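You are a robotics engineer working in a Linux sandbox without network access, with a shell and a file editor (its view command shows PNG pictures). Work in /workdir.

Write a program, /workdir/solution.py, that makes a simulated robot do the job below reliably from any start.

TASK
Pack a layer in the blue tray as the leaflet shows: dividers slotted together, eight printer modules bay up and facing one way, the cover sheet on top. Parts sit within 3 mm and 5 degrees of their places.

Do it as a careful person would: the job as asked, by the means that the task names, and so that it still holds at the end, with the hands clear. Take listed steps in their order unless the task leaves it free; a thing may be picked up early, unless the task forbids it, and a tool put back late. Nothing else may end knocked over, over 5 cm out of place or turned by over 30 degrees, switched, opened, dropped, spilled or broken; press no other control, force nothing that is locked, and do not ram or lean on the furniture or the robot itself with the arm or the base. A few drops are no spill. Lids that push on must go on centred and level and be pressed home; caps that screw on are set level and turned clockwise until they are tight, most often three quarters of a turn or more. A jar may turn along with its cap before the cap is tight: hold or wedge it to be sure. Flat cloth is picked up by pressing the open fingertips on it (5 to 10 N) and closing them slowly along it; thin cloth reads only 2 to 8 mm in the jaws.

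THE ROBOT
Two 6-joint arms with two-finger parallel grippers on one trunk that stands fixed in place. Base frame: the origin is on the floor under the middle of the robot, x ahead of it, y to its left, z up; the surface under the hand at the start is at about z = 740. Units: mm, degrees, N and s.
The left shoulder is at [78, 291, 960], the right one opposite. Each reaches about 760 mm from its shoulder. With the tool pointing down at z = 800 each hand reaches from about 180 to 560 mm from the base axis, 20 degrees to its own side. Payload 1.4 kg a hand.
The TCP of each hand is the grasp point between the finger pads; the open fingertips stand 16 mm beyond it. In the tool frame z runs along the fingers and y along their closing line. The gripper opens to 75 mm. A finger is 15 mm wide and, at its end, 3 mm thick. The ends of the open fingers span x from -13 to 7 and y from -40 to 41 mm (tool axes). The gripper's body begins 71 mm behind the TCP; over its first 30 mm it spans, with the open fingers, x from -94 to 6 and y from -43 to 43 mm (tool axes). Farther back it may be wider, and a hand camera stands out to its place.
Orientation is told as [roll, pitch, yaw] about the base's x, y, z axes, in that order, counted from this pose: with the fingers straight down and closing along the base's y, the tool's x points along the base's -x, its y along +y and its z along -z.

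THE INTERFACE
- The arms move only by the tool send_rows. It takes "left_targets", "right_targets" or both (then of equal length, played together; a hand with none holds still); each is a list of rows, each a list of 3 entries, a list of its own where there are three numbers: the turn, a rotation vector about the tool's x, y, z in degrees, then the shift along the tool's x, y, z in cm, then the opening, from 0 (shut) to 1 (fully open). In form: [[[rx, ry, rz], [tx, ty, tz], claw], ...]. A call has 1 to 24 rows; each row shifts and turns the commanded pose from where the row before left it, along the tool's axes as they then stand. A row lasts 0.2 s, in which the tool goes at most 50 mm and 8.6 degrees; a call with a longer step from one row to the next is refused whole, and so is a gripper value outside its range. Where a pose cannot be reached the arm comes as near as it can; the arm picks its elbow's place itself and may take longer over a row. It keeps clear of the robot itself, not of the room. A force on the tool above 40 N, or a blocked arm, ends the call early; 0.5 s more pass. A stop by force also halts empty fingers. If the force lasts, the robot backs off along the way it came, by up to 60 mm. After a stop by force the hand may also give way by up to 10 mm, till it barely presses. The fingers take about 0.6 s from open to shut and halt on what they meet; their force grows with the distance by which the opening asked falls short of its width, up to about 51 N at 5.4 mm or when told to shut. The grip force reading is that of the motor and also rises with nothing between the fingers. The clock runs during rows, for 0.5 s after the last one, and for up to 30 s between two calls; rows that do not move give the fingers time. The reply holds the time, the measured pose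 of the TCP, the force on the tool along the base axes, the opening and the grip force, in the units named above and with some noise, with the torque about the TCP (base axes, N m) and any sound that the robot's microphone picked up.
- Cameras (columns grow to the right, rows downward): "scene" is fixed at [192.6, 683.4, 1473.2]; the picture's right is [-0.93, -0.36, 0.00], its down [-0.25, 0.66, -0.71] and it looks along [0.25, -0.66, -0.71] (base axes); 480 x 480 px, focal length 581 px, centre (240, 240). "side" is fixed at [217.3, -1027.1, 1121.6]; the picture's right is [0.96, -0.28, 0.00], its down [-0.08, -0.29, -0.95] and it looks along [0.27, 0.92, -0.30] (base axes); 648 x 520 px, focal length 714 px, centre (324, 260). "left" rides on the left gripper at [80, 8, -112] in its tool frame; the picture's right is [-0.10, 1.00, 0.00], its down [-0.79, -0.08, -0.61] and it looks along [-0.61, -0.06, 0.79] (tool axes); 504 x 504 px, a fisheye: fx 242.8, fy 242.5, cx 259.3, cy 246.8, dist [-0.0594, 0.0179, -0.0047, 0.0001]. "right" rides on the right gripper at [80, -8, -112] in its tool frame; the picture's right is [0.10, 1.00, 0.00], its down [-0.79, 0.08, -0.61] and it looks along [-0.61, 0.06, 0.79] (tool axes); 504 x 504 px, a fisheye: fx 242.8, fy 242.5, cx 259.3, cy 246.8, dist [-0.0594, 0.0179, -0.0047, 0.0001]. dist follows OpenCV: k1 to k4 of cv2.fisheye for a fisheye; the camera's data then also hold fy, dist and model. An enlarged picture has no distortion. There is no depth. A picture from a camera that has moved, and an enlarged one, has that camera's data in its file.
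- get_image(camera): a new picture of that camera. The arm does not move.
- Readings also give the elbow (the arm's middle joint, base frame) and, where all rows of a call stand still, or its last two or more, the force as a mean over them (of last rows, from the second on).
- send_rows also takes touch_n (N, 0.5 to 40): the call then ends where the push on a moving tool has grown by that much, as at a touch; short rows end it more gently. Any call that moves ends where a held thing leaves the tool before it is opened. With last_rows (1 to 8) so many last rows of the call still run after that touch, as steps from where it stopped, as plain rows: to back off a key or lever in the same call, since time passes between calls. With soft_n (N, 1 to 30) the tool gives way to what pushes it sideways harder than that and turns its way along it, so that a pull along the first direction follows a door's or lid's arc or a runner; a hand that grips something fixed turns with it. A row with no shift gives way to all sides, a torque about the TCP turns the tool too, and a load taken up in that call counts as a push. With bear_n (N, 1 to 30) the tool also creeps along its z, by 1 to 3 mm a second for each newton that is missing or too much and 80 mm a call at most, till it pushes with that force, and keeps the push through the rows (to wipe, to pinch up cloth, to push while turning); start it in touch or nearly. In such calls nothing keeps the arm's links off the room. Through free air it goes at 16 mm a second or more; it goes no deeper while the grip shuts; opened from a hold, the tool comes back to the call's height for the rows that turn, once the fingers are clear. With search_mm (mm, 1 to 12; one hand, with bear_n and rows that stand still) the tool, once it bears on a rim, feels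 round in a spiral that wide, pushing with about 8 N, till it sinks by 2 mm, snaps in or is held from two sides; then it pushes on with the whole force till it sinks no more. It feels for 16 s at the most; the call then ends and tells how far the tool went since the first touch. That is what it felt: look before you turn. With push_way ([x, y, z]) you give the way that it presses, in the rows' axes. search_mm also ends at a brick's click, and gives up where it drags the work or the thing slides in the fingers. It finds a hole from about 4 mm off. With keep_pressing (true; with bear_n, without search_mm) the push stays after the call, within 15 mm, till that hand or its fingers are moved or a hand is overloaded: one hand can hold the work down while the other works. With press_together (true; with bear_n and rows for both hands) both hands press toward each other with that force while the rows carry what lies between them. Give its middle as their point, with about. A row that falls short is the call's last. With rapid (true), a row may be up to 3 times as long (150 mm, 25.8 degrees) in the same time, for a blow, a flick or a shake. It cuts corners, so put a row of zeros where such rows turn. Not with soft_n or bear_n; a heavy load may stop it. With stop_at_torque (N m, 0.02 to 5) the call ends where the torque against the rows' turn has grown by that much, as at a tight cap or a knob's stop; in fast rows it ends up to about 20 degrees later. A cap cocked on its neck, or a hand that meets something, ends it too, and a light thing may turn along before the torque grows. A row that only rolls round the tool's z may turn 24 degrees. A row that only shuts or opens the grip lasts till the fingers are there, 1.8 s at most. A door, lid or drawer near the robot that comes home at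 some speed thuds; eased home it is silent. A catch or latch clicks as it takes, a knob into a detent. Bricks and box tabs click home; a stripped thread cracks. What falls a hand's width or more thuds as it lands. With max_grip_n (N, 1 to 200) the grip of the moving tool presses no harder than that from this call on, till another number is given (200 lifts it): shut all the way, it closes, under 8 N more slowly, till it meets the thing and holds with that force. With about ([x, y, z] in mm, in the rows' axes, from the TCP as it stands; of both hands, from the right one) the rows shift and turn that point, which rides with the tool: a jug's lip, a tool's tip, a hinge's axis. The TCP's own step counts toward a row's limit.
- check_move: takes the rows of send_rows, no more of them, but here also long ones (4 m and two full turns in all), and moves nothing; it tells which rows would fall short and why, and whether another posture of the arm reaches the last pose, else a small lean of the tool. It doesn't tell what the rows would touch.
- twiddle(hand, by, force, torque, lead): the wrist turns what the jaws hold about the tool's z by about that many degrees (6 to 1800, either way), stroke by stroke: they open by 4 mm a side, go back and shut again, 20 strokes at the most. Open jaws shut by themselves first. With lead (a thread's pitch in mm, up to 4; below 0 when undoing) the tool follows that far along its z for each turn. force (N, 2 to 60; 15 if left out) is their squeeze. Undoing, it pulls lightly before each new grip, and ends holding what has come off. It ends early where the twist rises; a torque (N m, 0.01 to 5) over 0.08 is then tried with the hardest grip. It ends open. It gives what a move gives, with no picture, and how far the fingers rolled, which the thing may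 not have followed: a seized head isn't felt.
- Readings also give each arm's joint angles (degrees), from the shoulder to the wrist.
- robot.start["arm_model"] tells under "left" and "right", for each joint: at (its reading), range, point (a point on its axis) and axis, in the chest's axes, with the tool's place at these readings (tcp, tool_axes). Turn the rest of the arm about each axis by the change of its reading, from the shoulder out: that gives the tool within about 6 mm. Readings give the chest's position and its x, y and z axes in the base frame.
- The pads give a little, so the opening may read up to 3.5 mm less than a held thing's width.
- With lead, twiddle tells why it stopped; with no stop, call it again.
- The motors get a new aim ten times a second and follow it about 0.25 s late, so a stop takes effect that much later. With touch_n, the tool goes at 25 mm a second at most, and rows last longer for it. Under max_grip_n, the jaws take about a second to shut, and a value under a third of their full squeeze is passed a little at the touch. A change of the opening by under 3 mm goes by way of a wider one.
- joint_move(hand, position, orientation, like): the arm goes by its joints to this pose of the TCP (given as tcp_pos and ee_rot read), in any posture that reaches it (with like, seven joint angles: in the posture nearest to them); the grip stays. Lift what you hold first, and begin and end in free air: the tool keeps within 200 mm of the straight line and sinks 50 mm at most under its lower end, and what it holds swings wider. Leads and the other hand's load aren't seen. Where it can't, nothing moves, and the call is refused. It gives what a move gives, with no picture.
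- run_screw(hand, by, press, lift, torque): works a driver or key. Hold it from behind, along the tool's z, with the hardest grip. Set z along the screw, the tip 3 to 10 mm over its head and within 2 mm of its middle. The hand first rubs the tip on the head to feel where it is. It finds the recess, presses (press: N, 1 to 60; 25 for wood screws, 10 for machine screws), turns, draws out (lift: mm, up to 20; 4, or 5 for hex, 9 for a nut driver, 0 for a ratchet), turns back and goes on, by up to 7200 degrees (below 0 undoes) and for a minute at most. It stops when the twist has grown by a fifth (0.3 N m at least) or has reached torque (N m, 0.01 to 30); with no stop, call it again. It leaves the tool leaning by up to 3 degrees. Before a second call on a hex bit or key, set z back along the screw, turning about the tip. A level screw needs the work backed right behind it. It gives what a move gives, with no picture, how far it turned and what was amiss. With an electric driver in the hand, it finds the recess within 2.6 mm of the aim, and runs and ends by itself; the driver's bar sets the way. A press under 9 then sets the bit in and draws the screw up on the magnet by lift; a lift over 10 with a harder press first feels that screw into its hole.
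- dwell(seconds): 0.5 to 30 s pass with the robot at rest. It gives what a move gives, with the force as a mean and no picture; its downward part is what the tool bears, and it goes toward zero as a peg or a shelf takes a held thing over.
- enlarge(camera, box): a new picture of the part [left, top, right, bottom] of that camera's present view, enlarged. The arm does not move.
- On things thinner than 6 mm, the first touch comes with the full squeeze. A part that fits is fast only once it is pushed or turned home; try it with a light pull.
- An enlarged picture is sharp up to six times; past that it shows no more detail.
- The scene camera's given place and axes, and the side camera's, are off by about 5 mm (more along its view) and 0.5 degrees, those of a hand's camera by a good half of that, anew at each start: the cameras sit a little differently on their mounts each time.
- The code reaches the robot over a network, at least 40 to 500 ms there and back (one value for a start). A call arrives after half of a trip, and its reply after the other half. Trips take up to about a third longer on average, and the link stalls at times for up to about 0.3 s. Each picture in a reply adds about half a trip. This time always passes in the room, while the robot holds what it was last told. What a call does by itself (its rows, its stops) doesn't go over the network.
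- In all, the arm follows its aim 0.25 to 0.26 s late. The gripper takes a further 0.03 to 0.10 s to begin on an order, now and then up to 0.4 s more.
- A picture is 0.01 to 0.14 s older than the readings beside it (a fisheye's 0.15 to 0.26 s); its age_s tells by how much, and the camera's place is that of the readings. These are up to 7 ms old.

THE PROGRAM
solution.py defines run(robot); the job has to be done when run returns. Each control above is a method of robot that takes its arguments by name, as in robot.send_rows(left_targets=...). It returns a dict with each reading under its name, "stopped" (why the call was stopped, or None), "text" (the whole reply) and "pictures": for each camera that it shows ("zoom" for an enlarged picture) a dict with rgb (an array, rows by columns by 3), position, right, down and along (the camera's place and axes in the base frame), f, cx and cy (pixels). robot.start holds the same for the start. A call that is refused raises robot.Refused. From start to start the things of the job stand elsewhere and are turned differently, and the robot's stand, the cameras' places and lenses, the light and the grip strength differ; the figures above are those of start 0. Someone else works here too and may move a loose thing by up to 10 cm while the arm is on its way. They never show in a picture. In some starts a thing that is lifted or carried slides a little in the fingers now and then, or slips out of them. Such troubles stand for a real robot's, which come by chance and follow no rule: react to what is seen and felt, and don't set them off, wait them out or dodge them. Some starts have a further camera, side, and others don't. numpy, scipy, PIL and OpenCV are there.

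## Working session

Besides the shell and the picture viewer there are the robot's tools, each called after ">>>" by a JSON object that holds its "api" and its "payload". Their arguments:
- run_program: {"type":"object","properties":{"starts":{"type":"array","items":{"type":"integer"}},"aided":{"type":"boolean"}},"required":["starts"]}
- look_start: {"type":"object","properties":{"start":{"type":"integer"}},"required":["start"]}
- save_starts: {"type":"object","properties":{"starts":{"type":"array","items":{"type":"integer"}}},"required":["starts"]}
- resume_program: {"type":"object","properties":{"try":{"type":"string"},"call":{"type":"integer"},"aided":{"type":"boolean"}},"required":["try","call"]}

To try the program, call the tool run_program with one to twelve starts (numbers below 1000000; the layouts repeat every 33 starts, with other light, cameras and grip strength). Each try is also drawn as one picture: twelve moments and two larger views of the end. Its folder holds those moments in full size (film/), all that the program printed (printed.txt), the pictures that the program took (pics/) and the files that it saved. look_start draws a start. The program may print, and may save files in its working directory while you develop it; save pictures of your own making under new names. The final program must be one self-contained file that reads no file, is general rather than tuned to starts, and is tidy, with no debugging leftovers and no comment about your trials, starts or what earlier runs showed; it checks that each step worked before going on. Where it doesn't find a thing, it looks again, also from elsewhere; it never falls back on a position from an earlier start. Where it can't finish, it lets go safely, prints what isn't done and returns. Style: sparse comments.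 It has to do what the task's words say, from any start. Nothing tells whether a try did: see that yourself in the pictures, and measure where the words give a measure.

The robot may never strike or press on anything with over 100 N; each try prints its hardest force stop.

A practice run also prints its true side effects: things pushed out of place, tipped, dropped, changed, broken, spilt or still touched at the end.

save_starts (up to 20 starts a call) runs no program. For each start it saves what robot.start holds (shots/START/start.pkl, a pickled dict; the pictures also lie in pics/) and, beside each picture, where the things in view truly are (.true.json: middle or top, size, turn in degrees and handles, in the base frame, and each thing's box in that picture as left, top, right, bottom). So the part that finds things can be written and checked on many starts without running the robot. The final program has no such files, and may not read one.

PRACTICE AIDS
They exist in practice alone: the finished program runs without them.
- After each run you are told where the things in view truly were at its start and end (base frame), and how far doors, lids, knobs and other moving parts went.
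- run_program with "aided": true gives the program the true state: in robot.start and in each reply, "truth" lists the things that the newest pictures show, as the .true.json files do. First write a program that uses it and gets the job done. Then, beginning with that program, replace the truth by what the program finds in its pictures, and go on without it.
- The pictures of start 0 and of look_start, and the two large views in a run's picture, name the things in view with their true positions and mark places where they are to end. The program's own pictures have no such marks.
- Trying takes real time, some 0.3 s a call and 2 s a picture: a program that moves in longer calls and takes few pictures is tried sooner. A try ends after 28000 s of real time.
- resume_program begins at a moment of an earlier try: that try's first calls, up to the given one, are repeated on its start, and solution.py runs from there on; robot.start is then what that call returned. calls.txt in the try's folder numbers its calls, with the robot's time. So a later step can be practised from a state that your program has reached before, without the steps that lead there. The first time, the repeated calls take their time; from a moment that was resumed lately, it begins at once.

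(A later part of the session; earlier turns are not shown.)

>>> {"api": "run_program", "payload": {"starts": [180,184,192,195,171,182,178,175,168,177,165,213], "aided": true}}

```text
start 180: the program ran to its end; ended at 503 s after 254 calls; force stops 0; side effects: none; picture: runs/031_start180/film.png
truly, at the start (base frame, mm): blue layer tray middle [581.0, -266.0, 751.0], turned -91.0 degrees; long divider middle [422.0, -257.0, 756.0], turned -91.0 degrees; short divider middle [392.0, -257.0, 756.0], turned -91.0 degrees; short divider middle [362.0, -256.0, 756.0], turned -91.0 degrees; short divider middle [332.0, -256.0, 756.0], turned -91.0 degrees; finished printer module middle [366.0, 72.0, 759.0], turned -116.0 degrees; finished printer module middle [356.0, -99.0, 756.0], turned 32.0 degrees; finished printer module middle [459.0, 138.0, 759.0], turned -86.0 degrees; finished printer module middle [462.0, 36.0, 759.0], turned -88.0 degrees; finished printer module middle [586.0, 147.0, 759.0], turned 76.0 degrees; finished printer module middle [559.0, 8.0, 759.0], turned -54.0 degrees; finished printer module middle [753.0, 37.0, 756.0], turned 55.0 degrees; finished printer module middle [746.0, 207.0, 756.0], turned 96.0 degrees; cover sheet middle [483.0, -549.0, 776.0], turned -4.0 degrees; divider rack middle [377.0, -256.0, 746.0], turned -91.0 degrees; power lead middle [404.0, 450.0, 743.0]
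truly, at the end (base frame, mm): blue layer tray middle [581.0, -266.0, 751.0], turned -91.0 degrees; long divider middle [421.0, -260.0, 759.0], turned -91.0 degrees; short divider middle [392.0, -257.0, 756.0], turned -91.0 degrees; short divider middle [362.0, -257.0, 756.0], turned -91.0 degrees; short divider middle [332.0, -256.0, 756.0], turned -91.0 degrees; finished printer module middle [365.0, 73.0, 759.0], turned -117.0 degrees; finished printer module middle [389.0, -61.0, 756.0], turned 32.0 degrees; finished printer module middle [459.0, 138.0, 759.0], turned -86.0 degrees; finished printer module middle [464.0, 40.0, 759.0], turned -88.0 degrees; finished printer module middle [586.0, 143.0, 759.0], turned 76.0 degrees; finished printer module middle [561.0, 8.0, 759.0], turned -56.0 degrees; finished printer module middle [434.0, -181.0, 775.0], turned -15.0 degrees; finished printer module middle [750.0, 204.0, 756.0], turned 97.0 degrees; cover sheet middle [483.0, -549.0, 776.0], turned -4.0 degrees; feed card middle [504.0, 88.0, 741.0], turned -89.0 degrees; power lead middle [404.0, 450.0, 743.0]
l (180, 1, 49, 44, -30) 3.3 (array([-0.,  4., -2.,  0., -0., -0.]), 0.74) ok False 0
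l (0, -1, 49, 31, 0) 3.4 (array([ 0.,  1., -1., -5.,  0., -0.]), 0.86) FAIL a place is out of the left arm's reach w3.5
l (270, 1, 20, 50, 15) 3.2 (array([ 1., -1., -4., -7., -2.,  0.]), 0.91) ok True 3
l (0, -1, 38, 50, 15) 3.3 (array([  0.,  -1.,  -3., -12.,   0.,  -0.]), 0.95) ok True 1
r (180, -1, 30, 50, 0) 3.6 (array([-0.,  1., -2.,  5., -0.,  0.]), 0.94) ok True 1
r (270, -1, 20, 38, -15) 3.5 (array([-2., -1., -3., -9.,  3.,  0.]), 0.89) ok True 1
l (180, -1, 20, 50, -15) 3.2 (array([ 0.,  0., -7.,  6., -2., -0.]), 0.8) ok True 2
r (90, 1, 20, 38, 0) 15.7 (array([-0.,  3., -9., 14., -1., -1.]), 0.95) ok True 1

start 184: the program ran to its end; ended at 226 s after 137 calls; force stops 0; side effects: none; picture: runs/031_start184/film.png
truly, at the start (base frame, mm): blue layer tray middle [504.0, -300.0, 751.0], turned -85.0 degrees; long divider middle [390.0, -280.0, 756.0], turned -90.0 degrees; short divider middle [360.0, -280.0, 756.0], turned -90.0 degrees; short divider middle [330.0, -280.0, 756.0], turned -90.0 degrees; short divider middle [300.0, -280.0, 756.0], turned -90.0 degrees; finished printer module middle [308.0, 85.0, 759.0], turned 100.0 degrees; finished printer module middle [304.0, -155.0, 756.0], turned 101.0 degrees; finished printer module middle [568.0, 141.0, 760.0], turned -33.0 degrees; finished printer module middle [365.0, -34.0, 759.0], turned 114.0 degrees; finished printer module middle [511.0, -1.0, 759.0], turned -9.0 degrees; finished printer module middle [346.0, 199.0, 756.0], turned -171.0 degrees; finished printer module middle [759.0, 57.0, 756.0], turned 127.0 degrees; finished printer module middle [621.0, -23.0, 760.0], turned -158.0 degrees; cover sheet middle [448.0, -608.0, 776.0], turned 8.0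 degrees; power lead middle [354.0, 400.0, 743.0]; divider rack middle [345.0, -280.0, 746.0], turned -90.0 degrees
truly, at the end (base frame, mm): blue layer tray middle [504.0, -300.0, 751.0], turned -85.0 degrees; long divider middle [390.0, -280.0, 756.0], turned -90.0 degrees; short divider middle [360.0, -280.0, 756.0], turned -90.0 degrees; short divider middle [330.0, -280.0, 756.0], turned -90.0 degrees; short divider middle [300.0, -280.0, 756.0], turned -90.0 degrees; finished printer module middle [308.0, 85.0, 759.0], turned 100.0 degrees; finished printer module middle [304.0, -155.0, 756.0], turned 101.0 degrees; finished printer module middle [568.0, 141.0, 760.0], turned -33.0 degrees; finished printer module middle [365.0, -34.0, 759.0], turned 114.0 degrees; finished printer module middle [511.0, -1.0, 759.0], turned -9.0 degrees; finished printer module middle [346.0, 199.0, 756.0], turned -171.0 degrees; finished printer module middle [731.0, -16.0, 756.0], turned 105.0 degrees; finished printer module middle [621.0, -23.0, 760.0], turned -158.0 degrees; cover sheet middle [448.0, -608.0, 776.0], turned 8.0 degrees; feed card middle [462.0, 21.0, 741.0], turned -88.0 degrees; finished terminal middle [645.0, 340.0, 830.0], turned -90.0 degrees
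l (0, -1, 49, 24, -30) None None FAIL a module was not where it had been w23.9
l (0, -1, 49, 24, -30) None None FAIL a module was not where it had been w23.9
l (0, -1, 49, 24, -30) None None FAIL a module was not where it had been w23.9

start 192: the program ran to its end; ended at 171 s after 100 calls; force stops 0; side effects: none; picture: runs/031_start192/film.png
truly, at the start (base frame, mm): blue layer tray middle [529.0, -292.0, 751.0], turned -97.0 degrees; long divider middle [362.0, -327.0, 756.0], turned -90.0 degrees; short divider middle [332.0, -327.0, 756.0], turned -90.0 degrees; short divider middle [302.0, -327.0, 756.0], turned -90.0 degrees; short divider middle [272.0, -327.0, 756.0], turned -90.0 degrees; finished printer module middle [302.0, 15.0, 759.0], turned 157.0 degrees; finished printer module middle [316.0, -85.0, 760.0], turned 53.0 degrees; finished printer module middle [375.0, 134.0, 758.0], turned -112.0 degrees; finished printer module middle [417.0, -38.0, 759.0], turned -85.0 degrees; finished printer module middle [496.0, 71.0, 759.0], turned -89.0 degrees; finished printer module middle [504.0, -31.0, 759.0], turned -86.0 degrees; finished printer module middle [758.0, 32.0, 756.0], turned -51.0 degrees; finished printer module middle [582.0, 12.0, 759.0], turned 101.0 degrees; cover sheet middle [436.0, -625.0, 776.0], turned -10.0 degrees; power lead middle [354.0, 400.0, 743.0]; divider rack middle [317.0, -327.0, 746.0], turned -90.0 degrees
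truly, at the end (base frame, mm): blue layer tray middle [529.0, -292.0, 751.0], turned -97.0 degrees; long divider middle [362.0, -327.0, 756.0], turned -90.0 degrees; short divider middle [332.0, -327.0, 756.0], turned -90.0 degrees; short divider middle [302.0, -327.0, 756.0], turned -90.0 degrees; short divider middle [272.0, -327.0, 756.0], turned -90.0 degrees; finished printer module middle [302.0, 15.0, 759.0], turned 157.0 degrees; finished printer module middle [316.0, -85.0, 760.0], turned 53.0 degrees; finished printer module middle [375.0, 134.0, 758.0], turned -112.0 degrees; finished printer module middle [417.0, -38.0, 759.0], turned -85.0 degrees; finished printer module middle [496.0, 71.0, 759.0], turned -89.0 degrees; finished printer module middle [504.0, -31.0, 759.0], turned -86.0 degrees; finished printer module middle [758.0, 32.0, 756.0], turned -51.0 degrees; finished printer module middle [580.0, 13.0, 759.0], turned 100.0 degrees; cover sheet middle [436.0, -625.0, 776.0], turned -10.0 degrees; feed card middle [455.0, 17.0, 741.0], turned -85.0 degrees; divider rack middle [317.0, -327.0, 746.0], turned -90.0 degrees
no grip
l (0, -1, 44, 44, -15) 3.5 (array([ 0.,  3., -3.,  4.,  0.,  0.]), 0.87) ok True 2
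l (270, 1, 49, 31, -15) None None FAIL a module was not where it had been w21.2

start 195: the program ran to its end; ended at 358 s after 198 calls; force stops 0; side effects: none; picture: runs/031_start195/film.png
truly, at the start (base frame, mm): blue layer tray middle [560.0, -127.0, 751.0], turned -87.0 degrees; long divider middle [446.0, -137.0, 756.0], turned -92.0 degrees; short divider middle [416.0, -136.0, 756.0], turned -92.0 degrees; short divider middle [386.0, -135.0, 756.0], turned -92.0 degrees; short divider middle [356.0, -134.0, 756.0], turned -92.0 degrees; finished printer module middle [342.0, 311.0, 758.0], turned -11.0 degrees; finished printer module middle [350.0, 204.0, 758.0], turned -156.0 degrees; finished printer module middle [658.0, 125.0, 759.0], turned -103.0 degrees; finished printer module middle [379.0, 18.0, 756.0], turned -158.0 degrees; finished printer module middle [477.0, 166.0, 759.0], turned 89.0 degrees; finished printer module middle [555.0, 134.0, 759.0], turned -91.0 degrees; finished printer module middle [712.0, 356.0, 756.0], turned -47.0 degrees; finished printer module middle [766.0, 172.0, 756.0], turned -36.0 degrees; cover sheet middle [493.0, -405.0, 776.0], turned -1.0 degrees; feed card middle [510.0, 185.0, 741.0], turned -90.0 degrees; sheet rest middle [493.0, -405.0, 757.0], turned -1.0 degrees
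truly, at the end (base frame, mm): blue layer tray middle [560.0, -127.0, 751.0], turned -87.0 degrees; long divider middle [446.0, -137.0, 756.0], turned -92.0 degrees; short divider middle [416.0, -136.0, 756.0], turned -92.0 degrees; short divider middle [386.0, -135.0, 756.0], turned -92.0 degrees; short divider middle [357.0, -137.0, 756.0], turned -92.0 degrees; finished printer module middle [347.0, 312.0, 756.0], turned -11.0 degrees; finished printer module middle [350.0, 205.0, 758.0], turned -156.0 degrees; finished printer module middle [656.0, 121.0, 759.0], turned -104.0 degrees; finished printer module middle [378.0, 22.0, 756.0], turned -158.0 degrees; finished printer module middle [476.0, 166.0, 759.0], turned 88.0 degrees; finished printer module middle [553.0, 133.0, 759.0], turned -91.0 degrees; finished printer module middle [712.0, 356.0, 756.0], turned -47.0 degrees; finished printer module middle [344.0, -128.0, 775.0], turned 166.0 degrees; cover sheet middle [493.0, -405.0, 776.0], turned -1.0 degrees; network lead middle [405.0, 440.0, 743.0]; network plug middle [507.0, 414.0, 747.0], turned -90.0 degrees
l (180, -1, 38, 31, 0) 3.3 (array([-0., -1.,  1., -0.,  0.,  0.]), 0.91) ok False 0
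l (180, -1, 38, 50, 15) None None FAIL a module needs another grip w23.5
l (180, -1, 38, 38, 0) 3.1 (array([-0., -3., -6., -4., -0.,  0.]), 0.87) ok True 3
l (180, -1, 20, 38, 15) 3.9 (array([-0., -3.,  0.,  1.,  0.,  0.]), 0.94) ok True 1
l (180, 1, 38, 38, -15) 3.5 (array([ -0.,   1.,   4., -10.,   0.,   0.]), 0.92) ok True 2
l (180, -1, 20, 31, 0) 3.6 (array([ 0.,  1.,  3.,  4.,  0., -0.]), 0.72) ok True 1
l (0, 1, 44, 44, -15) 3.3 (array([ 0.,  2.,  0., 14.,  0., -0.]), 0.92) ok True 1

start 171: the program ran to its end; ended at 360 s after 196 calls; force stops 0; side effects: none; picture: runs/031_start171/film.png
truly, at the start (base frame, mm): blue layer tray middle [580.0, -295.0, 751.0], turned -88.0 degrees; long divider middle [467.0, -294.0, 756.0], turned -94.0 degrees; short divider middle [437.0, -292.0, 756.0], turned -94.0 degrees; short divider middle [407.0, -290.0, 756.0], turned -94.0 degrees; short divider middle [377.0, -287.0, 756.0], turned -94.0 degrees; finished printer module middle [498.0, -18.0, 759.0], turned -164.0 degrees; finished printer module middle [344.0, -36.0, 759.0], turned -120.0 degrees; finished printer module middle [362.0, 209.0, 756.0], turned 12.0 degrees; finished printer module middle [453.0, 79.0, 759.0], turned 87.0 degrees; finished printer module middle [358.0, -147.0, 756.0], turned -156.0 degrees; finished printer module middle [527.0, 185.0, 756.0], turned 130.0 degrees; finished printer module middle [744.0, 95.0, 756.0], turned 11.0 degrees; finished printer module middle [648.0, -67.0, 758.0], turned 74.0 degrees; cover sheet middle [486.0, -608.0, 776.0], turned -4.0 degrees; power lead middle [404.0, 400.0, 743.0]; network lead middle [405.0, 290.0, 743.0]
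truly, at the end (base frame, mm): blue layer tray middle [580.0, -295.0, 751.0], turned -88.0 degrees; long divider middle [467.0, -297.0, 756.0], turned -95.0 degrees; short divider middle [437.0, -292.0, 756.0], turned -95.0 degrees; short divider middle [407.0, -290.0, 756.0], turned -95.0 degrees; short divider middle [377.0, -287.0, 756.0], turned -95.0 degrees; finished printer module middle [505.0, -17.0, 759.0], turned -164.0 degrees; finished printer module middle [349.0, -29.0, 759.0], turned -120.0 degrees; finished printer module middle [365.0, 208.0, 756.0], turned 12.0 degrees; finished printer module middle [457.0, 83.0, 759.0], turned 86.0 degrees; finished printer module middle [356.0, -145.0, 756.0], turned -155.0 degrees; finished printer module middle [478.0, 172.0, 756.0], turned 143.0 degrees; finished printer module middle [453.0, -113.0, 756.0], turned 20.0 degrees; finished printer module middle [648.0, -67.0, 758.0], turned 74.0 degrees; cover sheet middle [486.0, -608.0, 776.0], turned -4.0 degrees; network lead middle [405.0, 290.0, 743.0]; network plug middle [507.0, 264.0, 747.0], turned -90.0 degrees
l (90, -1, 49, 0, -15) 14.0 (array([ -4.,   0., -10.,   4.,   3.,  -0.]), 0.73) ok True 4
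l (0, 1, 49, 31, 0) 3.6 (array([ 0., -1.,  1.,  5.,  0., -0.]), 0.83) ok True 2
r (0, -1, 20, 31, 0) 3.7 (array([ 0.,  0., -1., -0.,  1., -0.]), 0.96) ok True 1
l (0, -1, 30, 31, 15) None None FAIL a module was missed w0.0
r (180, 1, 20, 31, 0) 3.1 (array([-0., -1.,  2., -1.,  0.,  0.]), 0.94) ok True 2
r (90, 1, 38, 31, 15) 17.3 (array([-4.,  4., -1., 10.,  5., -6.]), 0.91) ok True 1
l (0, -1, 30, 31, 0) 3.7 (array([-0., -0.,  1.,  1.,  0.,  0.]), 0.87) ok True 2

start 182: the program ran to its end; ended at 311 s after 157 calls; force stops 0; side effects: none; picture: runs/031_start182/film.png
truly, at the start (base frame, mm): blue layer tray middle [608.0, -263.0, 751.0], turned 97.0 degrees; long divider middle [458.0, -277.0, 756.0], turned -99.0 degrees; short divider middle [428.0, -273.0, 756.0], turned -99.0 degrees; short divider middle [398.0, -268.0, 756.0], turned -99.0 degrees; short divider middle [369.0, -263.0, 756.0], turned -99.0 degrees; finished printer module middle [355.0, 159.0, 759.0], turned 177.0 degrees; finished printer module middle [379.0, 34.0, 759.0], turned -93.0 degrees; finished printer module middle [625.0, 260.0, 756.0], turned -145.0 degrees; finished printer module middle [467.0, 34.0, 759.0], turned -89.0 degrees; finished printer module middle [360.0, -129.0, 756.0], turned 43.0 degrees; finished printer module middle [496.0, 187.0, 758.0], turned 123.0 degrees; finished printer module middle [611.0, 102.0, 759.0], turned -52.0 degrees; finished printer module middle [744.0, 99.0, 756.0], turned 168.0 degrees; cover sheet middle [608.0, -561.0, 776.0], turned 1.0 degrees; power lead middle [404.0, 450.0, 743.0]; network lead middle [405.0, 340.0, 743.0]
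truly, at the end (base frame, mm): blue layer tray middle [608.0, -263.0, 751.0], turned 97.0 degrees; long divider middle [458.0, -277.0, 756.0], turned -99.0 degrees; short divider middle [428.0, -273.0, 756.0], turned -99.0 degrees; short divider middle [398.0, -268.0, 756.0], turned -99.0 degrees; short divider middle [369.0, -263.0, 756.0], turned -99.0 degrees; finished printer module middle [353.0, 163.0, 759.0], turned -179.0 degrees; finished printer module middle [379.0, 34.0, 759.0], turned -93.0 degrees; finished printer module middle [625.0, 260.0, 756.0], turned -145.0 degrees; finished printer module middle [467.0, 34.0, 759.0], turned -89.0 degrees; finished printer module middle [360.0, -130.0, 756.0], turned 41.0 degrees; finished printer module middle [496.0, 187.0, 758.0], turned 123.0 degrees; finished printer module middle [609.0, 106.0, 759.0], turned -52.0 degrees; finished printer module middle [454.0, -63.0, 756.0], turned -160.0 degrees; cover sheet middle [608.0, -561.0, 776.0], turned 1.0 degrees; network lead middle [405.0, 340.0, 743.0]; feed card middle [510.0, 85.0, 741.0], turned -90.0 degrees
l (0, 1, 38, 31, 30) None None FAIL a module needs another grip w23.9
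l (90, 1, 49, 15, -30) 17.1 (array([ 4.,  1., -3., 11.,  0.,  4.]), 0.77) ok True 4
l (270, 1, 20, 44, 0) 3.5 (array([ 2., -1., -5., -6.,  1.,  1.]), 0.72) ok True 1
l (270, -1, 20, 31, 0) None None FAIL a module needs another grip w21.2
r (270, 1, 38, 31, 0) 3.3 (array([  1.,  -0.,  -6., -10.,   1.,   3.]), 0.84) ok True 1
l (180, -1, 20, 44, -15) None None FAIL a module needs another grip w23.5
l (270, -1, 44, 50, 15) None None FAIL a module needs another grip w21.4
l (180, -1, 30, 31, 15) 3.6 (array([-0.,  0.,  1., -4., -0., -0.]), 0.7) ok True 1

start 178: the program ran to its end; ended at 356 s after 195 calls; force stops 0; side effects: none; picture: runs/031_start178/film.png
truly, at the start (base frame, mm): blue layer tray middle [477.0, -126.0, 751.0], turned 92.0 degrees; long divider middle [355.0, -141.0, 756.0], turned -96.0 degrees; short divider middle [325.0, -138.0, 756.0], turned -96.0 degrees; short divider middle [295.0, -135.0, 756.0], turned -96.0 degrees; short divider middle [265.0, -132.0, 756.0], turned -96.0 degrees; finished printer module middle [225.0, 261.0, 758.0], turned 98.0 degrees; finished printer module middle [356.0, 147.0, 759.0], turned 42.0 degrees; finished printer module middle [367.0, 253.0, 759.0], turned 170.0 degrees; finished printer module middle [473.0, 122.0, 759.0], turned 117.0 degrees; finished printer module middle [479.0, 274.0, 759.0], turned -163.0 degrees; finished printer module middle [758.0, 164.0, 756.0], turned 175.0 degrees; finished printer module middle [356.0, 350.0, 756.0], turned -179.0 degrees; finished printer module middle [610.0, 144.0, 758.0], turned -29.0 degrees; cover sheet middle [349.0, -452.0, 776.0], turned -4.0 degrees; divider rack middle [310.0, -136.0, 746.0], turned -96.0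 degrees; network lead middle [305.0, 440.0, 743.0]
truly, at the end (base frame, mm): blue layer tray middle [477.0, -126.0, 751.0], turned 92.0 degrees; long divider middle [355.0, -141.0, 756.0], turned -96.0 degrees; short divider middle [325.0, -138.0, 756.0], turned -96.0 degrees; short divider middle [295.0, -135.0, 756.0], turned -96.0 degrees; short divider middle [265.0, -132.0, 756.0], turned -96.0 degrees; finished printer module middle [226.0, 259.0, 758.0], turned 96.0 degrees; finished printer module middle [363.0, 156.0, 759.0], turned 42.0 degrees; finished printer module middle [371.0, 259.0, 759.0], turned 170.0 degrees; finished printer module middle [471.0, 125.0, 759.0], turned 117.0 degrees; finished printer module middle [479.0, 274.0, 759.0], turned -163.0 degrees; finished printer module middle [318.0, -18.0, 756.0], turned -160.0 degrees; finished printer module middle [356.0, 350.0, 756.0], turned -179.0 degrees; finished printer module middle [608.0, 144.0, 758.0], turned -31.0 degrees; cover sheet middle [349.0, -452.0, 776.0], turned -4.0 degrees; network lead middle [305.0, 440.0, 743.0]; feed card middle [410.0, 185.0, 741.0], turned -90.0 degrees
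l (0, 1, 44, 24, 30) 3.4 (array([ 0.,  1., -3., -1.,  0., -0.]), 0.83) ok True 3
l (270, 1, 38, 50, 0) 3.2 (array([ 3., -1., -5., -9., -3., -1.]), 0.69) ok True 3
l (0, -1, 38, 38, 0) 3.6 (array([ 0.,  2.,  0., -0.,  0., -0.]), 0.93) ok True 0
l (270, -1, 20, 38, 0) 3.5 (array([-2., -0., -5., -9., -1.,  0.]), 0.83) ok True 2
r (270, 1, 49, 38, -15) 2.3 (array([-4., -0., -4.,  1., -2.,  0.]), 0.53) ok True 11
r (0, -1, 44, 38, 15) 3.4 (array([ 0.,  0., -0., -8.,  0., -0.]), 0.92) ok True 1
r (270, 1, 49, 31, -15) 2.7 (array([-0., -1., -8., -7.,  1.,  0.]), 0.75) ok True 6

start 175: the program ran to its end; ended at 461 s after 228 calls; force stops 0; side effects: none; picture: runs/031_start175/film.png
truly, at the start (base frame, mm): blue layer tray middle [606.0, -109.0, 751.0], turned -101.0 degrees; long divider middle [433.0, -44.0, 756.0], turned -89.0 degrees; short divider middle [403.0, -44.0, 756.0], turned -89.0 degrees; short divider middle [373.0, -44.0, 756.0], turned -89.0 degrees; short divider middle [343.0, -45.0, 756.0], turned -89.0 degrees; finished printer module middle [352.0, 268.0, 759.0], turned -174.0 degrees; finished printer module middle [346.0, 114.0, 758.0], turned 126.0 degrees; finished printer module middle [467.0, 286.0, 759.0], turned -87.0 degrees; finished printer module middle [467.0, 184.0, 759.0], turned -89.0 degrees; finished printer module middle [555.0, 226.0, 759.0], turned -79.0 degrees; finished printer module middle [768.0, 283.0, 756.0], turned -1.0 degrees; finished printer module middle [643.0, 286.0, 759.0], turned -90.0 degrees; finished printer module middle [667.0, 170.0, 759.0], turned -180.0 degrees; cover sheet middle [546.0, -420.0, 776.0], turned 4.0 degrees; network lead middle [405.0, 490.0, 743.0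]; power lead middle [404.0, 600.0, 743.0]
truly, at the end (base frame, mm): blue layer tray middle [606.0, -109.0, 751.0], turned -101.0 degrees; long divider middle [434.0, -44.0, 756.0], turned -89.0 degrees; short divider middle [404.0, -45.0, 756.0], turned -89.0 degrees; short divider middle [374.0, -44.0, 756.0], turned -89.0 degrees; short divider middle [344.0, -45.0, 756.0], turned -89.0 degrees; finished printer module middle [352.0, 268.0, 759.0], turned -174.0 degrees; finished printer module middle [346.0, 114.0, 758.0], turned 126.0 degrees; finished printer module middle [467.0, 286.0, 759.0], turned -87.0 degrees; finished printer module middle [467.0, 186.0, 759.0], turned -90.0 degrees; finished printer module middle [556.0, 224.0, 759.0], turned -79.0 degrees; finished printer module middle [433.0, -34.0, 781.0], turned 0.0 degrees; finished printer module middle [643.0, 283.0, 759.0], turned -90.0 degrees; finished printer module middle [673.0, 168.0, 758.0], turned -174.0 degrees; cover sheet middle [546.0, -420.0, 776.0], turned 4.0 degrees; divider rack middle [389.0, -44.0, 746.0], turned -89.0 degrees; network lead middle [405.0, 490.0, 743.0]
l (90, -1, 49, 0, 0) None None FAIL a module was missed w19.5
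l (270, 1, 49, 0, 0) 2.7 (array([-4., -0., -7., -6.,  2., -0.]), 0.63) ok True 4
l (270, -1, 38, 31, -15) 3.4 (array([ -0.,  -1.,  -3., -10.,   4.,  -1.]), 0.67) ok True 2
l (180, -1, 38, 31, 0) 3.5 (array([-0., -2., -0., -2., -0.,  0.]), 0.88) ok True 3
l (180, -1, 20, 31, -15) 3.5 (array([-0.,  0.,  0., -3.,  0., -0.]), 0.87) ok True 3
l (270, 1, 44, 31, 15) 3.2 (array([ 0., -1., -3., -9., -4.,  1.]), 0.85) ok True 2
l (270, -1, 20, 31, -15) 3.1 (array([-4., -1., -6., -8.,  2., -0.]), 0.78) ok True 3
r (180, 1, 20, 44, 0) None None FAIL a module was not where it had been w23.1

start 168: the program ran to its end; ended at 26 s after 15 calls; force stops 0; side effects: none; picture: runs/031_start168/film.png
truly, at the start (base frame, mm): blue layer tray middle [597.0, -109.0, 751.0], turned 97.0 degrees; long divider middle [471.0, -91.0, 756.0], turned -91.0 degrees; short divider middle [441.0, -91.0, 756.0], turned -91.0 degrees; short divider middle [411.0, -90.0, 756.0], turned -91.0 degrees; short divider middle [381.0, -90.0, 756.0], turned -91.0 degrees; finished printer module middle [341.0, 348.0, 758.0], turned 70.0 degrees; finished printer module middle [353.0, 180.0, 760.0], turned 147.0 degrees; finished printer module middle [720.0, 357.0, 756.0], turned -18.0 degrees; finished printer module middle [377.0, 65.0, 756.0], turned -125.0 degrees; finished printer module middle [581.0, 344.0, 760.0], turned 40.0 degrees; finished printer module middle [588.0, 132.0, 758.0], turned 44.0 degrees; finished printer module middle [463.0, 394.0, 756.0], turned -71.0 degrees; finished printer module middle [746.0, 178.0, 756.0], turned -120.0 degrees; cover sheet middle [498.0, -409.0, 776.0], turned -6.0 degrees; divider rack middle [426.0, -91.0,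 746.0], turned -91.0 degrees; feed card middle [510.0, 235.0, 741.0], turned -90.0 degrees
truly, at the end (base frame, mm): blue layer tray middle [597.0, -109.0, 751.0], turned 97.0 degrees; long divider middle [471.0, -91.0, 756.0], turned -91.0 degrees; short divider middle [441.0, -91.0, 756.0], turned -91.0 degrees; short divider middle [411.0, -90.0, 756.0], turned -91.0 degrees; short divider middle [381.0, -90.0, 756.0], turned -91.0 degrees; finished printer module middle [341.0, 348.0, 758.0], turned 70.0 degrees; finished printer module middle [353.0, 180.0, 760.0], turned 147.0 degrees; finished printer module middle [720.0, 357.0, 756.0], turned -18.0 degrees; finished printer module middle [377.0, 65.0, 756.0], turned -125.0 degrees; finished printer module middle [581.0, 344.0, 760.0], turned 40.0 degrees; finished printer module middle [588.0, 132.0, 758.0], turned 44.0 degrees; finished printer module middle [463.0, 394.0, 756.0], turned -71.0 degrees; finished printer module middle [746.0, 178.0, 756.0], turned -120.0 degrees; cover sheet middle [498.0, -409.0, 776.0], turned -6.0 degrees; divider rack middle [426.0, -91.0, 746.0], turned -91.0 degrees; feed card middle [510.0, 235.0, 741.0], turned -90.0 degrees
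CRASH  807, in follow
    self.send(aims + [aims[-1], last + self.bias], 4.5 if free else 9.0)
    ~~~~~~~~~^^^^^^^^^^^^^^^^^^^^^^^^^^^^^^^^^^^^^^^^^^^^^^^^^^^^^^^^^^^
  File "solution.py", line 793, in send
    raise Trouble(f"the {self.side} arm fell short")
<run_path>.Trouble: the right arm fell short

start 177: the program ran to its end; ended at 326 s after 185 calls; force stops 0; side effects: none; picture: runs/031_start177/film.png
truly, at the start (base frame, mm): blue layer tray middle [521.0, -237.0, 751.0], turned -99.0 degrees; long divider middle [393.0, -215.0, 756.0], turned -89.0 degrees; short divider middle [363.0, -215.0, 756.0], turned -89.0 degrees; short divider middle [333.0, -216.0, 756.0], turned -89.0 degrees; short divider middle [303.0, -217.0, 756.0], turned -89.0 degrees; finished printer module middle [318.0, -68.0, 756.0], turned -11.0 degrees; finished printer module middle [329.0, 34.0, 759.0], turned -93.0 degrees; finished printer module middle [386.0, 234.0, 756.0], turned 134.0 degrees; finished printer module middle [417.0, 34.0, 759.0], turned -89.0 degrees; finished printer module middle [505.0, 136.0, 759.0], turned -94.0 degrees; finished printer module middle [505.0, 34.0, 759.0], turned -91.0 degrees; finished printer module middle [706.0, 49.0, 756.0], turned 118.0 degrees; finished printer module middle [636.0, 252.0, 756.0], turned 102.0 degrees; cover sheet middle [385.0, -515.0, 776.0], turned 2.0 degrees; divider rack middle [348.0, -216.0, 746.0], turned -89.0 degrees; power lead middle [354.0, 450.0, 743.0]
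truly, at the end (base frame, mm): blue layer tray middle [521.0, -237.0, 751.0], turned -99.0 degrees; long divider middle [393.0, -216.0, 759.0], turned -89.0 degrees; short divider middle [363.0, -216.0, 756.0], turned -89.0 degrees; short divider middle [333.0, -216.0, 756.0], turned -89.0 degrees; short divider middle [303.0, -217.0, 756.0], turned -89.0 degrees; finished printer module middle [318.0, -68.0, 756.0], turned -11.0 degrees; finished printer module middle [329.0, 34.0, 759.0], turned -93.0 degrees; finished printer module middle [385.0, 232.0, 756.0], turned 134.0 degrees; finished printer module middle [416.0, 38.0, 759.0], turned -89.0 degrees; finished printer module middle [506.0, 137.0, 759.0], turned -95.0 degrees; finished printer module middle [517.0, 29.0, 759.0], turned -103.0 degrees; finished printer module middle [411.0, -102.0, 770.0], turned 31.0 degrees; finished printer module middle [632.0, 251.0, 756.0], turned 102.0 degrees; cover sheet middle [385.0, -515.0, 776.0], turned 2.0 degrees; network lead middle [355.0, 340.0, 743.0]; network plug middle [457.0, 314.0, 747.0], turned -90.0 degrees
l (0, -1, 38, 24, 0) 3.5 (array([ 0.,  2.,  3., -3.,  0., -0.]), 0.91) ok False 49
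l (180, 1, 38, 31, -15) 3.6 (array([-0.,  1.,  1., -2.,  0.,  0.]), 0.93) ok True 3
r (0, 1, 20, 44, -15) 3.7 (array([ 0., -1., -4.,  8.,  0., -0.]), 0.97) FAIL a place is out of the right arm's reach w3.7
l (180, -1, 30, 38, -15) 3.7 (array([ 0., -2., -1., -4., -1., -1.]), 0.72) ok True 2
l (180, -1, 20, 38, 0) 3.2 (array([-0.,  0., -3.,  0., -0.,  0.]), 0.9) ok True 1
l (270, -1, 49, 31, 0) 3.3 (array([-0., -1., -4., -8.,  4.,  1.]), 0.86) ok True 1

start 165: the program ran to its end; ended at 466 s after 215 calls; force stops 0; side effects: none; picture: runs/031_start165/film.png
truly, at the start (base frame, mm): blue layer tray middle [477.0, -142.0, 751.0], turned 96.0 degrees; long divider middle [355.0, -94.0, 756.0], turned -85.0 degrees; short divider middle [325.0, -96.0, 756.0], turned -85.0 degrees; short divider middle [296.0, -99.0, 756.0], turned -85.0 degrees; short divider middle [266.0, -101.0, 756.0], turned -85.0 degrees; finished printer module middle [241.0, 207.0, 760.0], turned 35.0 degrees; finished printer module middle [273.0, 86.0, 760.0], turned 97.0 degrees; finished printer module middle [348.0, 255.0, 759.0], turned 116.0 degrees; finished printer module middle [451.0, 100.0, 759.0], turned -11.0 degrees; finished printer module middle [455.0, 236.0, 759.0], turned -94.0 degrees; finished printer module middle [488.0, 339.0, 756.0], turned 4.0 degrees; finished printer module middle [607.0, 341.0, 756.0], turned 75.0 degrees; finished printer module middle [733.0, 141.0, 756.0], turned 114.0 degrees; cover sheet middle [374.0, -471.0, 776.0], turned 7.0 degrees; power lead middle [304.0, 550.0, 743.0]; power plug middle [404.0, 524.0, 746.0], turned -90.0 degrees
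truly, at the end (base frame, mm): blue layer tray middle [400.0, -171.0, 751.0], turned 92.0 degrees; long divider middle [316.0, -105.0, 758.0], turned -88.0 degrees; short divider middle [285.0, -102.0, 756.0], turned -88.0 degrees; short divider middle [255.0, -103.0, 756.0], turned -88.0 degrees; short divider middle [225.0, -104.0, 756.0], turned -88.0 degrees; finished printer module middle [241.0, 207.0, 760.0], turned 35.0 degrees; finished printer module middle [271.0, 89.0, 758.0], turned 102.0 degrees; finished printer module middle [352.0, 256.0, 759.0], turned 115.0 degrees; finished printer module middle [456.0, 104.0, 759.0], turned -12.0 degrees; finished printer module middle [458.0, 232.0, 759.0], turned -95.0 degrees; finished printer module middle [528.0, 320.0, 756.0], turned 11.0 degrees; finished printer module middle [610.0, 336.0, 756.0], turned 74.0 degrees; finished printer module middle [350.0, -208.0, 771.0], turned 25.0 degrees; cover sheet middle [374.0, -471.0, 776.0], turned 7.0 degrees; feed card middle [410.0, 185.0, 741.0], turned -90.0 degrees; network plug middle [407.0, 414.0, 747.0], turned -90.0 degrees
l (0, -1, 49, 0, -15) 3.5 (array([  0.,   6.,   3., -26.,   0.,  -0.]), 0.9) FAIL a place is out of the left arm's reach w3.5
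l plain None None FAIL a module needs another grip w23.7
l plain 3.6 (array([ 0.,  0., -2., -5.,  0., -0.]), 0.9) ok True 31
l (180, 1, 30, 44, 0) 3.0 (array([-0.,  1., -2.,  1., -0.,  0.]), 0.95) ok True 2
r (270, 1, 20, 31, -15) 3.4 (array([ -4.,  -2.,  -7., -12.,  10.,   0.]), 0.9) ok True 1
l (180, 1, 20, 38, 0) None None FAIL a module was missed w0.1
l (180, -1, 44, 44, -15) 3.4 (array([-0., -0., -6., -2., -0.,  0.]), 0.72) ok True 2
l (270, -1, 49, 31, 0) 2.6 (array([-0., -1., -7., -9.,  3., -0.]), 0.87) ok True 3
l (180, 1, 30, 38, -15) 3.9 (array([-0., -0.,  1., -7., -0.,  0.]), 0.94) ok True 3

start 213: the program ran to its end; ended at 425 s after 228 calls; force stops 1, the hardest at 40 N; side effects: none; picture: runs/031_start213/film.png
truly, at the start (base frame, mm): blue layer tray middle [581.0, -266.0, 751.0], turned -91.0 degrees; long divider middle [422.0, -257.0, 756.0], turned -91.0 degrees; short divider middle [392.0, -257.0, 756.0], turned -91.0 degrees; short divider middle [362.0, -256.0, 756.0], turned -91.0 degrees; short divider middle [332.0, -256.0, 756.0], turned -91.0 degrees; finished printer module middle [366.0, 72.0, 759.0], turned -116.0 degrees; finished printer module middle [356.0, -99.0, 756.0], turned 32.0 degrees; finished printer module middle [459.0, 138.0, 759.0], turned -86.0 degrees; finished printer module middle [462.0, 36.0, 759.0], turned -88.0 degrees; finished printer module middle [586.0, 147.0, 759.0], turned 76.0 degrees; finished printer module middle [559.0, 8.0, 759.0], turned -54.0 degrees; finished printer module middle [753.0, 37.0, 756.0], turned 55.0 degrees; finished printer module middle [746.0, 207.0, 756.0], turned 96.0 degrees; cover sheet middle [483.0, -549.0, 776.0], turned -4.0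 degrees; divider rack middle [377.0, -256.0, 746.0], turned -91.0 degrees; power lead middle [404.0, 450.0, 743.0]
truly, at the end (base frame, mm): blue layer tray middle [581.0, -266.0, 751.0], turned -91.0 degrees; long divider middle [422.0, -257.0, 756.0], turned -91.0 degrees; short divider middle [392.0, -257.0, 756.0], turned -91.0 degrees; short divider middle [362.0, -256.0, 756.0], turned -91.0 degrees; short divider middle [332.0, -256.0, 756.0], turned -91.0 degrees; finished printer module middle [366.0, 72.0, 759.0], turned -117.0 degrees; finished printer module middle [354.0, -96.0, 756.0], turned 32.0 degrees; finished printer module middle [459.0, 139.0, 759.0], turned -86.0 degrees; finished printer module middle [463.0, 39.0, 759.0], turned -88.0 degrees; finished printer module middle [586.0, 147.0, 759.0], turned 76.0 degrees; finished printer module middle [562.0, 10.0, 759.0], turned -59.0 degrees; finished printer module middle [463.0, -64.0, 756.0], turned -160.0 degrees; finished printer module middle [746.0, 207.0, 756.0], turned 96.0 degrees; cover sheet middle [483.0, -549.0, 776.0], turned -4.0 degrees; feed card middle [504.0, 88.0, 741.0], turned -89.0 degrees; power lead middle [404.0, 450.0, 743.0]
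r (180, 1, 38, 50, 0) 3.2 (array([-0., -2., -4., -0., -0., -0.]), 0.94) ok True 1
l (0, -1, 49, 50, 15) None None FAIL the left arm was stopped: stopped in row 14 (left hand): the force on the tool passed its limit at 40 N (the readings are from after the stop); the commanded pose is now the measured one w23.8
l (270, 1, 30, 38, 15) 3.5 (array([ 5., -1., -3., -6., -4.,  0.]), 0.8) ok True 2
l (0, -1, 38, 50, 15) 3.4 (array([  0.,   0.,  -3., -10.,   0.,   0.]), 0.95) ok True 1
r (180, -1, 44, 38, -15) 3.5 (array([-0.,  2., -1.,  4.,  0.,  0.]), 0.9) ok True 1
r (270, -1, 44, 38, 15) 3.2 (array([ 3., -1., -5., -9., -1., -0.]), 0.87) ok True 1
l (270, 1, 20, 38, 15) 3.2 (array([ 3., -1., -4., -6., -0.,  1.]), 0.84) ok True 1
r (90, 1, 30, 44, 0) 14.7 (array([ -2.,   1., -11.,   7.,  -1.,   0.]), 0.84) ok True 2
```

```bash
cd /workdir; cut -c1-600 runs/031_start168/log.txt | head -40; cat runs/031_start168/calls.txt | cut -c1-200 | tail -16; grep -n -B8 -A12 STOPPED runs/031_start213/log.txt | cut -c1-260
```

```text
[6 6] fingers right [-1.45  1.1   4.79  0.13  0.03  0.07] [array([0.92, 0.97, 0.75]), array([0.94, 0.98, 0.81])]
[8 9] look 1 tray 
      TRAY [0.98 0.98 0.99]/233 moved [ -9.09  28.52 -16.28  -2.36  -3.09  -3.17] sd [0.53 0.79 0.55 0.2  0.35 0.41]
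[10 13] look 2 tray 
      TRAY [0.97 0.92 0.97]/214 moved [-5.22 27.85 -2.74 -0.6  -3.5  -6.99] sd [0.72 1.02 0.36 0.16 0.26 0.53]
[12 17] look 3 tray 
      TRAY [0.28 0.88 0.95]/191 moved [ 1.72 26.36 -3.43 -2.83 -0.39  0.97] sd [10.9   8.34  3.34  0.59  0.53  1.18]
[14 22] look 4 tray 
      TRAY [0.97 0.99 0.99]/210 moved [-2.75  4.7  -2.22 -0.92 -0.17 -0.64] sd [0.55 0.26 0.3  0.17 0.22 0.17]
[15 26] FAR [ 0.11 -3.02  5.68 -2.84  0.11  0.31] clock: 25.8
left_tcp_pos: [297.8, 453.7, 971.4]
left_ee_rot: [0.6, -0.6, 25.2]
left_force: [-0.7, -0.2, -0.3]
left_wrist_torque: [0.05, 0.04, -0.03]
left_width: 75.0
left_grasp_force: 0.1
left_joint angles: [-31.6, 11.3, 0.0, 93.9, 74.1, 90.5, -6.4]
left_elbow: [117.9, 336.7, 1215.2]
right_tcp_pos: [448.2, 69.9, 896.5]
right_ee_rot: [-8.0, -34.2, -4.3]
right_force: [-6.8, -9.4, -1.9]
right_wrist_torque: [0.07, -0.06, -0.03]
right_width: 75.1
right_grasp_force: 0.0
right_joint angles: [50.0, 61.2, 0.0, 32.9, 71.4, 122.3, 52.5]
right_elbow: [221.5, -109.4, 1086.3]
right joints allow a turn about the tool's z of: [60.0, -10.0]
chest position: [-0.2, -0.1, 959.9]
chest axes: [[1.0, 0.0, 0.0], [0.0, 1.0, 0.0], [0.0, 0.0, 1.0]]
[15 26] Traceback (most recent call last):
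  File "solution.py", line 2142, in run
    job.calibrate_arms(); job.survey((), 3)
    ~~~~~~~~~~~~~~~~~~^^
  File "solution.py", line 1224, in calibrate_arms
    arm.travel(T)
    ~~~~~~~~~~^^^
  File "solution.py", line 912, in travel
    self.follow(path)
    ~~~~~~~~~~~^^^^^^
  File "solution.py", line 807, in follow
1 0.9 s joint_move
2 1.8 s joint_move
3 4.5 s send_rows
4 6.4 s send_rows
5 7.1 s get_image
6 7.3 s enlarge
7 9.0 s send_rows
8 9.6 s get_image
9 12.9 s send_rows
10 13.5 s get_image
11 17.2 s send_rows
12 17.9 s get_image
13 21.5 s send_rows
14 22.1 s get_image
15 25.8 s send_rows
401-[90 167]    held [-33.19  -1.47   8.88] [-0.07 -2.14 -3.13 -0.   -0.25 -0.09] [0.98 0.94 0.99]
402-[94 177] look 179 held 
403-      MODULE [0.97 0.92 0.97]/115 moved [-0.01 -0.1  -0.17 -0.09  0.17  0.01] sd [0.18 0.35 0.16 0.17 0.19 0.21]
404-[94 177]    held [-33.21  -1.38   8.96] [-0.01 -0.1  -0.17 -0.09  0.17  0.01] [0.97 0.92 0.97]
405-[100 188] vantage right 260 60 -149.72
406-[102 192] look 180 module 
407-      MODULE [0.89 0.98 0.88]/185 moved [ 1.24  0.13  0.11 -0.45 -0.21  0.07] sd [0.21 0.09 0.34 0.37 0.26 0.1 ]
408-[102 192] SCOOP left (0, -1, 49, 50, 15) [747.16 205.96 755.2 ] 95.78
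409:[104 197] STOPPED clock: 197.2
410-left_tcp_pos: [672.9, 348.0, 866.0]
411-left_ee_rot: [-45.5, -34.9, 58.9]
412-left_force: [6.3, 2.3, 0.3]
413-left_wrist_torque: [0.09, 0.11, 0.05]
414-left_width: 23.8
415-left_grasp_force: 0.1
416-left_joint angles: [-9.5, 47.5, 0.0, 81.8, -3.7, 80.9, 39.1]
417-left_elbow: [270.2, 336.0, 1139.1]
418-right_tcp_pos: [427.8, -70.2, 876.0]
419-right_ee_rot: [-0.9, -6.6, 30.1]
420-right_force: [3.1, 1.0, 1.2]
421-right_wrist_torque: [0.01, 0.05, 0.0]
```

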